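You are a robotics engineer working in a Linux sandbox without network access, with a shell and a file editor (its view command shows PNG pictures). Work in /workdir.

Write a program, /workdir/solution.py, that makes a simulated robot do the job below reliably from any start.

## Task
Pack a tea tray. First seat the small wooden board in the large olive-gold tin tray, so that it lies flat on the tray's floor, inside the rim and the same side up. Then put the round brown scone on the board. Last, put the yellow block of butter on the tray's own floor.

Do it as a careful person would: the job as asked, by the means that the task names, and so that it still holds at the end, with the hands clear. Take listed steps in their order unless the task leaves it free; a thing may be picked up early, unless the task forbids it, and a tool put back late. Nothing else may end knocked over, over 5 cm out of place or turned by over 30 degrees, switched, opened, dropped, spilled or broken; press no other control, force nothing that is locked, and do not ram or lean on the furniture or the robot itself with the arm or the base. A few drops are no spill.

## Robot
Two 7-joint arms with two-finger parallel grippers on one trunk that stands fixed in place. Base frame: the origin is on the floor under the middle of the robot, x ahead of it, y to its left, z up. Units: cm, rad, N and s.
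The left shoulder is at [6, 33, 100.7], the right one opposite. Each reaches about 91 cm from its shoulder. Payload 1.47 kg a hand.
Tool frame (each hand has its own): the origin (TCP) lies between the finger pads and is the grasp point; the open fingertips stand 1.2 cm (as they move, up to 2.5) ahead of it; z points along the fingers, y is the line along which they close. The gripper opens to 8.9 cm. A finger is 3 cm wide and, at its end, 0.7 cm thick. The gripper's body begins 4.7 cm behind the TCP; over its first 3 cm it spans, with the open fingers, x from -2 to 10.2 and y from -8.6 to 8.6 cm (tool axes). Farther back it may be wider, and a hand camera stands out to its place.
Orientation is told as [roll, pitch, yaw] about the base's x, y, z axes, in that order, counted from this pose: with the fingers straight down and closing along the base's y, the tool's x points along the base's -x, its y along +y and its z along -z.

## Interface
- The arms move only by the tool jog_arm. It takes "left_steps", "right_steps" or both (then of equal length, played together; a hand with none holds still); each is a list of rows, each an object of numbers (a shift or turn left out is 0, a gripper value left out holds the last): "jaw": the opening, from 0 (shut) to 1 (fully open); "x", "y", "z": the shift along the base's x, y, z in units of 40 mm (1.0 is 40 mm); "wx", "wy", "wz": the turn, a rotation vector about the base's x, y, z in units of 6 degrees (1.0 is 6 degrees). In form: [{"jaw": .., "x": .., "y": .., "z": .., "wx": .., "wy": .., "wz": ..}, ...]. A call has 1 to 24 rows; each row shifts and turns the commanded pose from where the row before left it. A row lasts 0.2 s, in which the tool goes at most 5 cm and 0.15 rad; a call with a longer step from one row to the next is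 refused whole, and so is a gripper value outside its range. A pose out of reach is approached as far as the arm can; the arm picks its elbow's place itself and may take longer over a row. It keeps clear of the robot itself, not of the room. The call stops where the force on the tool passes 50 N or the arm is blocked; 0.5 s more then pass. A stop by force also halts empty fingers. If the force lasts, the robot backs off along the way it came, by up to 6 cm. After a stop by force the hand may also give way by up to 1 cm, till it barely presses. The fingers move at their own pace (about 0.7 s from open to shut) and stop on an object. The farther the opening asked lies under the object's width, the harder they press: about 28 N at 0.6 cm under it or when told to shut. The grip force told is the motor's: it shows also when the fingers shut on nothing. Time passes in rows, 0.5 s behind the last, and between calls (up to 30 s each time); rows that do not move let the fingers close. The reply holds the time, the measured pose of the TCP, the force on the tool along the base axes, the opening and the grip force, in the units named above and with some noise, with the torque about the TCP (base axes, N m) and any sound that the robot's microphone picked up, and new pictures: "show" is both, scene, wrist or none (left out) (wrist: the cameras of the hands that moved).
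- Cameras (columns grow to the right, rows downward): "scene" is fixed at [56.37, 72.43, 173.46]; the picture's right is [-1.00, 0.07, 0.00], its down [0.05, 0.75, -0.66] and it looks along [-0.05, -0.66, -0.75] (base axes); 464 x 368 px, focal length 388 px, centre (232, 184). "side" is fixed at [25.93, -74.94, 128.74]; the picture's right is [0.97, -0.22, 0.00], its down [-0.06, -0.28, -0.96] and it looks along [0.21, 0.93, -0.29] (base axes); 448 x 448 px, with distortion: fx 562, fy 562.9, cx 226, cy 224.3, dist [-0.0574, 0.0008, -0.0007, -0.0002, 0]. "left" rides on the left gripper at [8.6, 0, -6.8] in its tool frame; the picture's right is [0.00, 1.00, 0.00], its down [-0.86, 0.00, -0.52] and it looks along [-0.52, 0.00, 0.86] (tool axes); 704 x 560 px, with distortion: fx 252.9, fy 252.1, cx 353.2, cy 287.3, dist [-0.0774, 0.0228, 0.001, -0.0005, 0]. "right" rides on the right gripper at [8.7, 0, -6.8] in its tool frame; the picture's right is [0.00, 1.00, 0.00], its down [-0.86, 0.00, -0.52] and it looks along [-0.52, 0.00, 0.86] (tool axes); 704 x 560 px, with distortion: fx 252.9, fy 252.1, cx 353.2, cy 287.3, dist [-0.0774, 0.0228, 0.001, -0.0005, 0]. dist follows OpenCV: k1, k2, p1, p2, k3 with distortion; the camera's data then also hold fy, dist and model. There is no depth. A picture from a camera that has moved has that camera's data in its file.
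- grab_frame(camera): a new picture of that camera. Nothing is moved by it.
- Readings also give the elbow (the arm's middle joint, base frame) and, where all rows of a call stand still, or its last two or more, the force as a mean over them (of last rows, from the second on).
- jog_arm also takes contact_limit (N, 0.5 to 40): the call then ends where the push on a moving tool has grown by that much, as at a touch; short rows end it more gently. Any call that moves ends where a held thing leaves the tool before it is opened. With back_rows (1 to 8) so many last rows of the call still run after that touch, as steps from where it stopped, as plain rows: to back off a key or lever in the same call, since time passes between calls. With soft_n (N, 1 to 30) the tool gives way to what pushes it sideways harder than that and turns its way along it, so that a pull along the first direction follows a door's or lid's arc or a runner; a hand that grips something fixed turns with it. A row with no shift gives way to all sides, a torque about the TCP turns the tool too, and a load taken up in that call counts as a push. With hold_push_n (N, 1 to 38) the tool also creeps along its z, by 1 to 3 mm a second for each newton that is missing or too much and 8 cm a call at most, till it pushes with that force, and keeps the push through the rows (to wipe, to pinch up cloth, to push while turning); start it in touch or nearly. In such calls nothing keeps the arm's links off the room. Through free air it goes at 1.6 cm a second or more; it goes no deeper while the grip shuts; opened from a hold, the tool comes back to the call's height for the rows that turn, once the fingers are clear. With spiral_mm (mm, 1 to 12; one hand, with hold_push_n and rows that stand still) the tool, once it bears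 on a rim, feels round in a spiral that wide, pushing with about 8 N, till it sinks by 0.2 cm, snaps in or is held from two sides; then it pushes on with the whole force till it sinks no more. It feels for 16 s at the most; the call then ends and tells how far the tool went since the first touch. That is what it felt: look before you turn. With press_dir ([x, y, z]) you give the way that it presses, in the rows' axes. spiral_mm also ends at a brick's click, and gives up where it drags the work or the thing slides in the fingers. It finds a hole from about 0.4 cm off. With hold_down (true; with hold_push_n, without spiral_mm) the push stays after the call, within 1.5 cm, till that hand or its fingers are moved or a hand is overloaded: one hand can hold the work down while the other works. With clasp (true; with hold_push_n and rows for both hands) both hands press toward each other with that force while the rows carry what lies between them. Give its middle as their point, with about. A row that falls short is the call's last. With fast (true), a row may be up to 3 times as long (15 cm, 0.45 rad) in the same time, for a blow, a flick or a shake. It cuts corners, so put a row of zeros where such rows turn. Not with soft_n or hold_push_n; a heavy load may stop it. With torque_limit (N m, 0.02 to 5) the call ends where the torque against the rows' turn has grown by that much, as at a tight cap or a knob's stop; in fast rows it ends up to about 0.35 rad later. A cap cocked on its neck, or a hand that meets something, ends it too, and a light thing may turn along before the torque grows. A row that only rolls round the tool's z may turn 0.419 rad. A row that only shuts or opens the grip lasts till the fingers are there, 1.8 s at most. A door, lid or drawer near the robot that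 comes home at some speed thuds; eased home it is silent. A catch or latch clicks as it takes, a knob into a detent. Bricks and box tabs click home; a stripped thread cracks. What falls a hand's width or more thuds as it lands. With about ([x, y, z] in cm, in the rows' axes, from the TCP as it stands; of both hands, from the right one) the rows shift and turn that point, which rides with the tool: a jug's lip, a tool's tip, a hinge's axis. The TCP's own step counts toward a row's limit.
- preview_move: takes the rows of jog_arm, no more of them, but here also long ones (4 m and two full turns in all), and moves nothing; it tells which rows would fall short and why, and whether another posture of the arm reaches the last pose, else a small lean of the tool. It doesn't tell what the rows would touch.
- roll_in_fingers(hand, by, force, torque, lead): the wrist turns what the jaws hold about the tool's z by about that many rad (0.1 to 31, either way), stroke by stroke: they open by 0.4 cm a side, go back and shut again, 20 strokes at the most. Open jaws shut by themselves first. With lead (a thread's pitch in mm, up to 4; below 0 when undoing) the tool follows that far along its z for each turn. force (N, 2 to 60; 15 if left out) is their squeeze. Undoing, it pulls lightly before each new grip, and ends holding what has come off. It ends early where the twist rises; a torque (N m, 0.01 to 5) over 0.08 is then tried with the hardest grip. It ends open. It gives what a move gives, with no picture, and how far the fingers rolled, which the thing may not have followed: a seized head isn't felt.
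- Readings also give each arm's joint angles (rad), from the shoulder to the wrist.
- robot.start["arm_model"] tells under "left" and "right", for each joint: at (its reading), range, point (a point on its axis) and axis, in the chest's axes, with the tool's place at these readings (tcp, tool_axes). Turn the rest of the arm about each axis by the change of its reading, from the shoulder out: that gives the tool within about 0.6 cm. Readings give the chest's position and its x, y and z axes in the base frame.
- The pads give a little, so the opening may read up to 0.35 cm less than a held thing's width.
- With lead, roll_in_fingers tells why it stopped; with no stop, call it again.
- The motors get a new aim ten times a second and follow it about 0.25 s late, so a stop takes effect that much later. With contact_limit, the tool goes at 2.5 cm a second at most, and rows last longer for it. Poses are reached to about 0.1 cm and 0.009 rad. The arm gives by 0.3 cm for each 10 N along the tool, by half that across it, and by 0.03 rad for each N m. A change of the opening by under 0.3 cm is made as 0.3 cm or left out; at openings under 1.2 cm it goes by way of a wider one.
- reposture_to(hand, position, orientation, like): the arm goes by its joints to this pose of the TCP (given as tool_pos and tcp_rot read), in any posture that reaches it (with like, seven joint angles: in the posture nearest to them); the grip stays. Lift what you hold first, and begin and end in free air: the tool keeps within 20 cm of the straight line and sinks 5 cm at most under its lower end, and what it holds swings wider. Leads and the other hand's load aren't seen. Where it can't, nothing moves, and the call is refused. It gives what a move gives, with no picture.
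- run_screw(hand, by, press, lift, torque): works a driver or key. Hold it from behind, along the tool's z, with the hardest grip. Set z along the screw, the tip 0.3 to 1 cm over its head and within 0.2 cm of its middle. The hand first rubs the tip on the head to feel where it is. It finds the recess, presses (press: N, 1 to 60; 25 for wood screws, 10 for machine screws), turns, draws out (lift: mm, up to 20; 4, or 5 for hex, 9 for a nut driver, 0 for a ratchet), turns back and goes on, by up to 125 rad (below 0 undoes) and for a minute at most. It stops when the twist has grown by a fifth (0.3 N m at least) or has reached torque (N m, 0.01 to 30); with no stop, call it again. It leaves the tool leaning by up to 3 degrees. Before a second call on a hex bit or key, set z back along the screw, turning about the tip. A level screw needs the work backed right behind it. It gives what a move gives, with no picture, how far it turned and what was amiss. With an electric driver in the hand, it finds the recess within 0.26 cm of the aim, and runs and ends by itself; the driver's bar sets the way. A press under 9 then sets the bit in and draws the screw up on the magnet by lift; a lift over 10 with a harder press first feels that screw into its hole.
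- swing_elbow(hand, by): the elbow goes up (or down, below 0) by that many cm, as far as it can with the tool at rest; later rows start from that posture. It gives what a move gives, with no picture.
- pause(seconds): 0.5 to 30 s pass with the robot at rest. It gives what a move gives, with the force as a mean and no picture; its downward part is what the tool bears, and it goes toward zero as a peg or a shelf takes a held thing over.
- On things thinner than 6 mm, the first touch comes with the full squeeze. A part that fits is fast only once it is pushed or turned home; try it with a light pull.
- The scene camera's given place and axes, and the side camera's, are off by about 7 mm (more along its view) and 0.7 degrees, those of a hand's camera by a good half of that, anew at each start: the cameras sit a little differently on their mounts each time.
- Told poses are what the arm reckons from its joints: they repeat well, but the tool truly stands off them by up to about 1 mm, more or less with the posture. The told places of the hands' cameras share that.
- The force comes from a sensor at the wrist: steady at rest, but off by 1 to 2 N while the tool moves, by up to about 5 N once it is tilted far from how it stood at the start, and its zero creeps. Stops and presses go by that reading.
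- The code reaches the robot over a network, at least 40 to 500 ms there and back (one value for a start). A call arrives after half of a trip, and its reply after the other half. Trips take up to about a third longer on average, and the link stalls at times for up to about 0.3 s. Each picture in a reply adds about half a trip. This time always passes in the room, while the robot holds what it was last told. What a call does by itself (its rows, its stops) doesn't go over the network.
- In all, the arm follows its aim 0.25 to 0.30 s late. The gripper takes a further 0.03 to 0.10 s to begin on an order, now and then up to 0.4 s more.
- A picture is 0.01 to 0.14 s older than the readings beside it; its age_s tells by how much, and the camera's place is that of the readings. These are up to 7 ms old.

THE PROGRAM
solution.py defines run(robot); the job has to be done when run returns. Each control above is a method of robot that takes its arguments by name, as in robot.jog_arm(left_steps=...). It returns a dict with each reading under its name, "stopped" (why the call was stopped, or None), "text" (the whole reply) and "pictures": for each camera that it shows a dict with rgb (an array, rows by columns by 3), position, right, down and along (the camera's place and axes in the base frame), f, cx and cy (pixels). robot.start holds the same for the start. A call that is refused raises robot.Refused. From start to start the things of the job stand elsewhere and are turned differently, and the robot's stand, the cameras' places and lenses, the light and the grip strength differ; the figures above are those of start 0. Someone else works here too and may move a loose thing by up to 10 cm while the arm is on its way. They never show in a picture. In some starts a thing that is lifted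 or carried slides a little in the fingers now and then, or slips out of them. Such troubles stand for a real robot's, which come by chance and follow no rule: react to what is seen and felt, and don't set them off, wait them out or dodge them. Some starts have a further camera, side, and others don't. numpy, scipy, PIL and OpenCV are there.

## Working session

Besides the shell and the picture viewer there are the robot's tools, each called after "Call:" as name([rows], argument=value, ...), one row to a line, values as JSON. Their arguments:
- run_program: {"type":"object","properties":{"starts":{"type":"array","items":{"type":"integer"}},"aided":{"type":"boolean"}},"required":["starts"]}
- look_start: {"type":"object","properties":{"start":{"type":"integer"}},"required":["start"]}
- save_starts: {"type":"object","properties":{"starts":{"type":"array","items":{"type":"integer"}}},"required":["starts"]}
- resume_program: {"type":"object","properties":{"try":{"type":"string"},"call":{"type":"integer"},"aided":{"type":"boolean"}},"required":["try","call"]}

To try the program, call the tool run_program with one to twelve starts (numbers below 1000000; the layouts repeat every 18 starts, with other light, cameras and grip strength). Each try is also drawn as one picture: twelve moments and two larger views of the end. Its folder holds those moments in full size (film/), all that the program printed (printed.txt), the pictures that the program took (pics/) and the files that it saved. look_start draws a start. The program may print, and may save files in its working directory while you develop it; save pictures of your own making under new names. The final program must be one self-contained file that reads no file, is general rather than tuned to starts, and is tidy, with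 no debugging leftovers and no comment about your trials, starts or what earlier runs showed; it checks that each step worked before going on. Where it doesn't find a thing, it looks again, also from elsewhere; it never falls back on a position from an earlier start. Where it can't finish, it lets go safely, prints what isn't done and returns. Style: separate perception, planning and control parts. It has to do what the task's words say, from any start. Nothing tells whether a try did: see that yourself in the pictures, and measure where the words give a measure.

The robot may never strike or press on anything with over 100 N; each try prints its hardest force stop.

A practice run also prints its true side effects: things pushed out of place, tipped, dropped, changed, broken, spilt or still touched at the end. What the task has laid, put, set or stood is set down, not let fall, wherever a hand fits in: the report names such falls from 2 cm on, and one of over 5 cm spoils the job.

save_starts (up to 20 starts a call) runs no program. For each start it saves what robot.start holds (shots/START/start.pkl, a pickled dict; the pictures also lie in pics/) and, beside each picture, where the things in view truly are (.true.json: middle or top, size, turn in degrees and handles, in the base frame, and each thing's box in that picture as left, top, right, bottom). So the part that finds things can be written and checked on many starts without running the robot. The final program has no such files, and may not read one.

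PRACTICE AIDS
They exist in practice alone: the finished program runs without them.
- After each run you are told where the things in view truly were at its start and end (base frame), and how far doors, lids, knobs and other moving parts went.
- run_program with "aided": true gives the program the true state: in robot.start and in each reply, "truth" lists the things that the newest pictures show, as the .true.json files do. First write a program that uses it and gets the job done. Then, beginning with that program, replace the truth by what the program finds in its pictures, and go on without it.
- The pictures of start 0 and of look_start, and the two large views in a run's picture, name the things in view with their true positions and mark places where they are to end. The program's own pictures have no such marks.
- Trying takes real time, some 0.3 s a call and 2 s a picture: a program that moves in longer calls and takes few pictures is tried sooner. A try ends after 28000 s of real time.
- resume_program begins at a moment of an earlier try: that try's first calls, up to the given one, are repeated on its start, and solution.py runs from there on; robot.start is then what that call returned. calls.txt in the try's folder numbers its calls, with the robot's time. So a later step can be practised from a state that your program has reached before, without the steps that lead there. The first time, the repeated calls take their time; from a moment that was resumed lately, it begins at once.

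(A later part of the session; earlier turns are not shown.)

View /workdir/runs/032_start228/film.png

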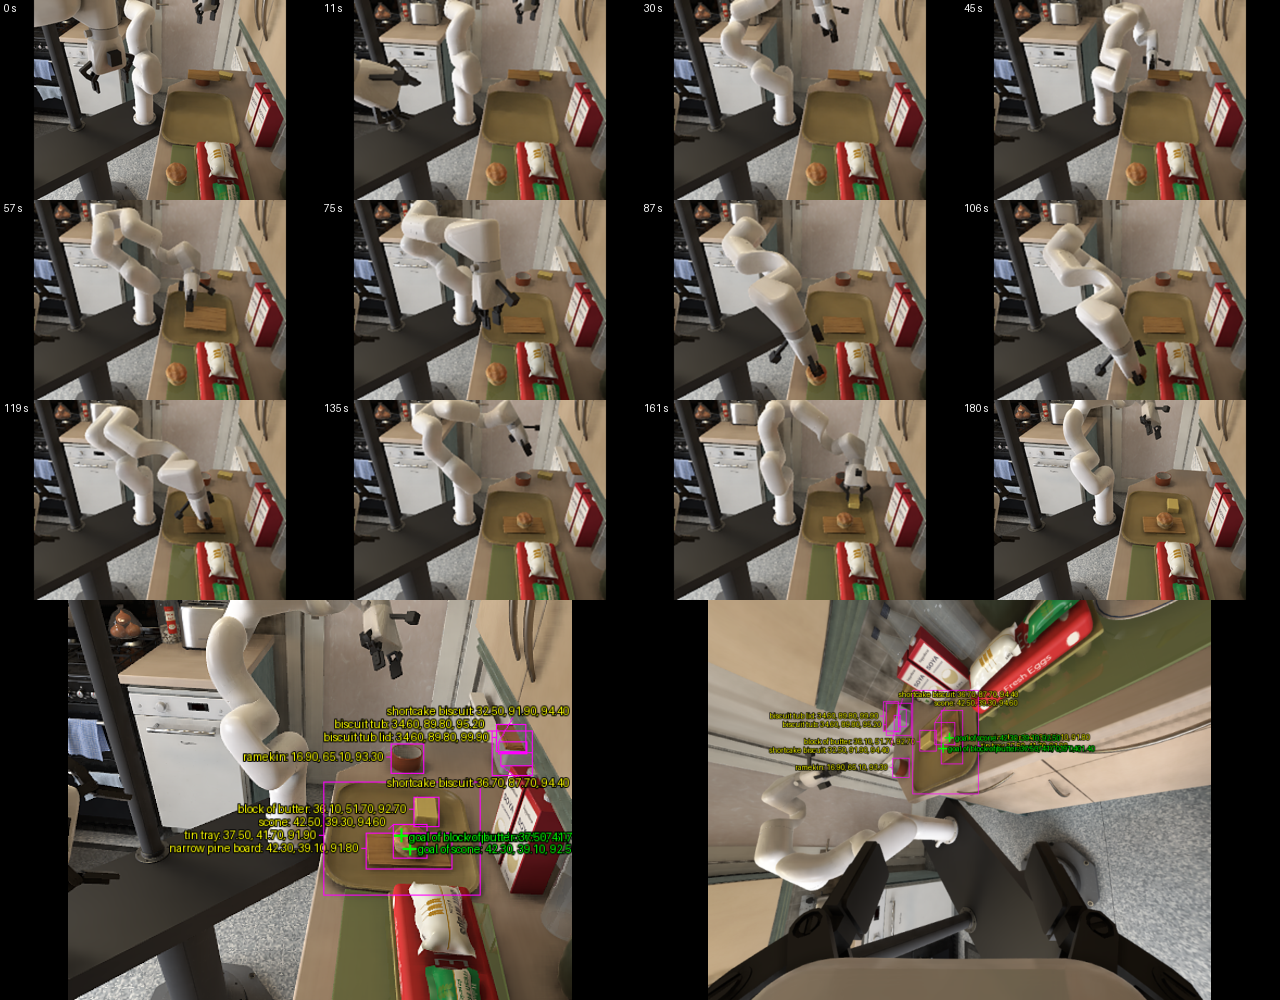

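```bash
cd /workdir && sed -i "s/^    print('yaw offsets'.*/&; print({k:round(float(o[0]),1) for k,o in zip(E,out)}); break/" dev/final_margins.py && python3 dev/final_margins.py; ls runs/031_start203/film runs/031_start209/pics | tr '\n' ' '; echo; ls runs/031_start200/pics | grep png | tr '\n' ' '; echo; grep grab runs/031_start200/calls.txt | tr '\n' ';'; echo; ls runs/031_start206/pics | grep png | tr '\n' ' '; echo; grep grab runs/031_start206/calls.txt | tr '\n' ';'
```

```text
yaw offsets (90, 90, 0) least margins board/scone/butter cm [0.  0.8 2.5]
{200: 3.7, 201: 3.0, 202: 4.3, 203: 0.0, 204: 4.5, 205: 3.1, 206: 4.3, 207: 3.9, 208: 4.3, 209: 3.1, 210: 3.4, 211: 2.7, 212: 3.0, 213: 3.4, 214: 3.9, 215: 3.2, 216: 3.8, 217: 2.5, 218: 2.6, 219: 3.1, 220: 3.4, 221: 2.9, 226: 3.5, 228: 3.0}
runs/031_start203/film: 00_0s.png 01_16s.png 02_30s.png 03_49s.png 04_62s.png 05_80s.png 06_92s.png 07_108s.png 08_121s.png 09_147s.png 10_165s.png 11_187s.png  runs/031_start209/pics: 000_left.json 000_left.png 000_right.json 000_right.png 000_scene.json 000_scene.png 000_side.json 000_side.png 005_right.json 005_right.png 012_left.json 012_left.png 016_left.json 016_left.png 023_right.json 023_right.png 032_right.json 032_right.png 041_left.json 041_left.png 048_right.json 048_right.png 055_right.json 055_right.png 057_right.json 057_right.png 060_right.json 060_right.png 077_left.json 077_left.png 085_right.json 085_right.png 091_left.json 091_left.png 097_left.json 097_left.png 100_left.json 100_left.png 102_left.json 102_left.png 119_left.json 119_left.png 125_left.json 125_left.png 127_left.json 127_left.png 133_left.json 133_left.png 139_left.json 139_left.png 141_left.json 141_left.png 143_left.json 143_left.png 160_left.json 160_left.png 166_left.json 166_left.png 168_left.json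 168_left.png 170_left.json 170_left.png 180_right.json 180_right.png 190_left.json 190_left.png 
000_left.png 000_right.png 000_scene.png 000_side.png 005_right.png 012_left.png 016_left.png 023_right.png 032_right.png 041_left.png 047_right.png 054_right.png 056_right.png 059_right.png 081_left.png 090_right.png 096_left.png 102_left.png 105_left.png 107_left.png 126_left.png 132_left.png 138_left.png 144_left.png 146_left.png 148_left.png 158_right.png 166_left.png 
4 9.1 s grab_frame;9 19.4 s grab_frame;12 25.6 s grab_frame;17 36.1 s grab_frame;24 48.6 s grab_frame;31 62.9 s grab_frame;36 71.1 s grab_frame;41 83.3 s grab_frame;43 85.3 s grab_frame;45 88.0 s grab_frame;64 109.8 s grab_frame;71 121.2 s grab_frame;76 129.9 s grab_frame;81 141.8 s grab_frame;83 144.3 s grab_frame;85 146.4 s grab_frame;102 166.8 s grab_frame;107 180.3 s grab_frame;112 186.6 s grab_frame;117 199.4 s grab_frame;119 201.6 s grab_frame;121 203.8 s grab_frame;130 215.9 s grab_frame;137 227.5 s grab_frame;
000_left.png 000_right.png 000_scene.png 000_side.png 004_right.png 011_left.png 015_left.png 021_right.png 031_right.png 040_left.png 046_right.png 053_right.png 055_right.png 058_right.png 073_left.png 082_right.png 088_left.png 095_left.png 100_left.png 106_left.png 108_left.png 111_left.png 123_right.png 131_left.png 
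3 7.3 s grab_frame;9 18.5 s grab_frame;12 25.3 s grab_frame;17 34.7 s grab_frame;24 52.5 s grab_frame;31 66.6 s grab_frame;36 75.7 s grab_frame;41 88.8 s grab_frame;43 90.7 s grab_frame;45 93.5 s grab_frame;58 109.1 s grab_frame;65 122.5 s grab_frame;70 133.1 s grab_frame;75 145.7 s grab_frame;80 151.9 s grab_frame;85 161.5 s grab_frame;87 163.8 s grab_frame;89 166.0 s grab_frame;100 181.9 s grab_frame;107 192.8 s grab_frame;
```

View /workdir/runs/031_start203/film.png

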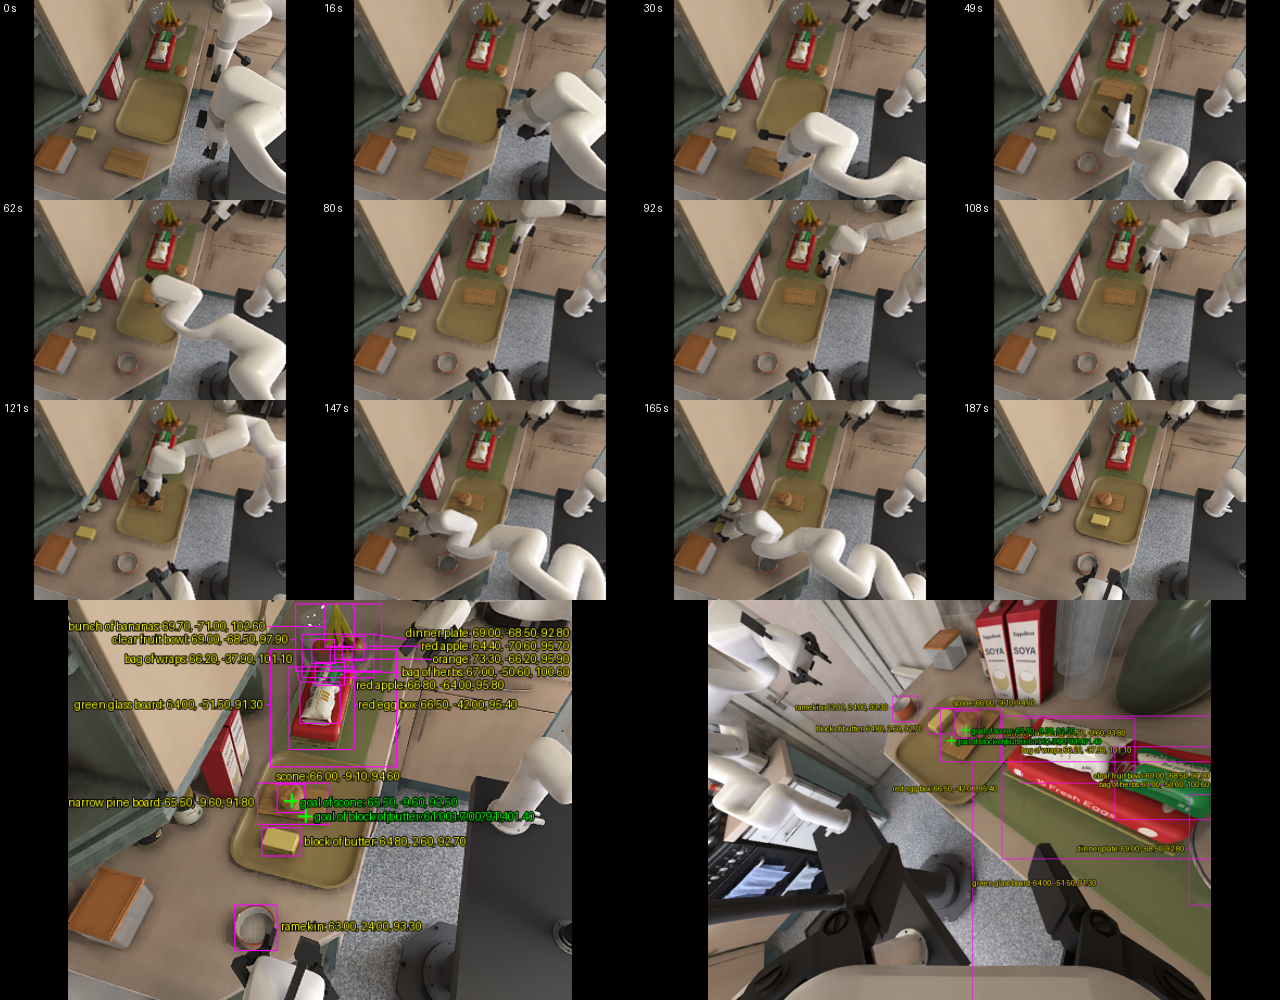

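```bash
cd /workdir && python3 - <<'EOF'
from PIL import Image, ImageDraw
sets=[('209',['119','125','127','133']),('200',['126','132','138','144']),('206',['088','095','100','106'])]
W,H=352,280; im=Image.new('RGB',(4*W,3*H)); d=ImageDraw.Draw(im)
for r,(s,ns) in enumerate(sets):
    for c,n in enumerate(ns):
        im.paste(Image.open(f'runs/031_start{s}/pics/{n}_left.png').resize((W,H)),(c*W,r*H)); d.text((c*W+4,r*H+4),f'{s} {n}',fill='red')
im.save('dev/moved_check.png')
EOF
```

```text
(no output)
```

View /workdir/dev/moved_check.png

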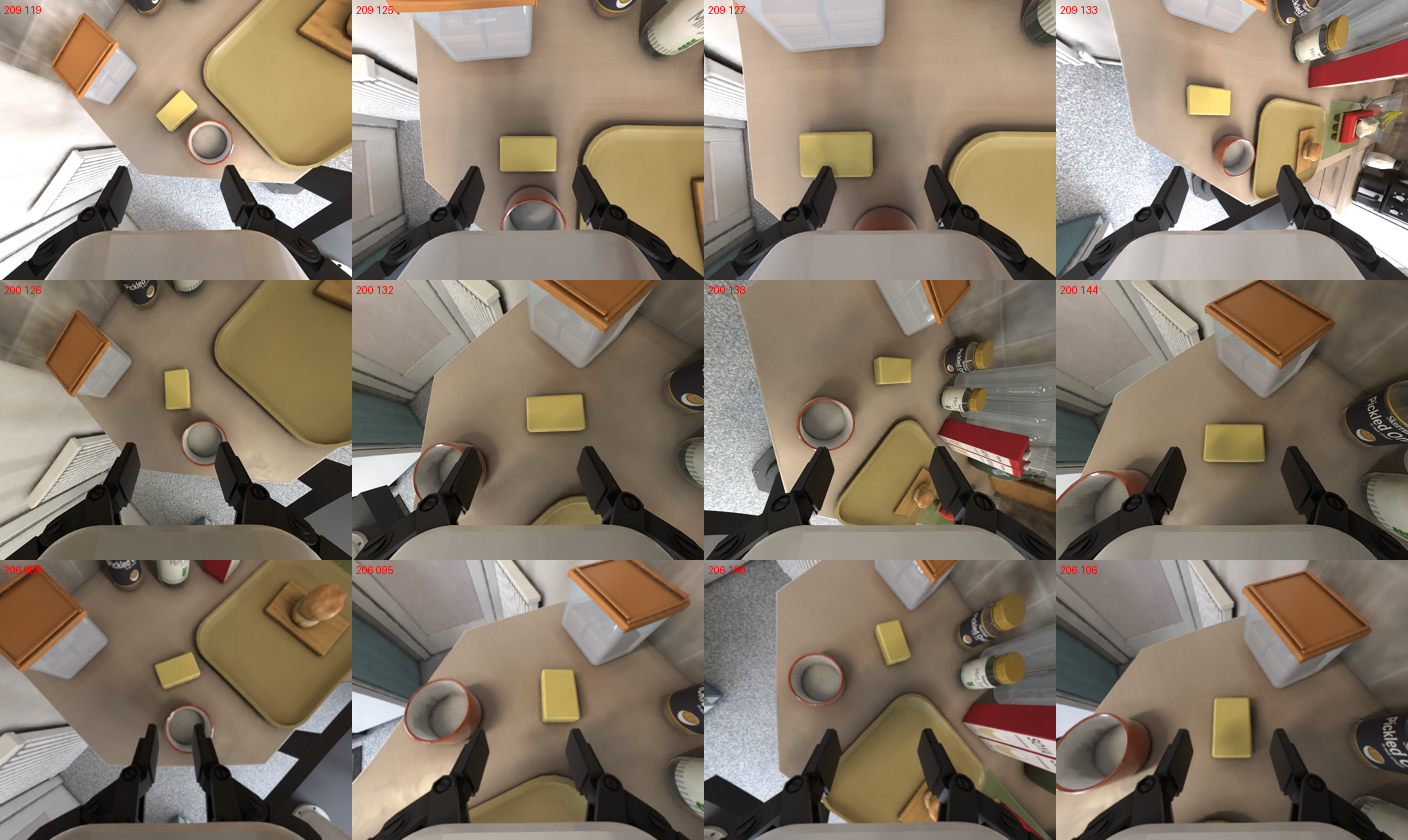

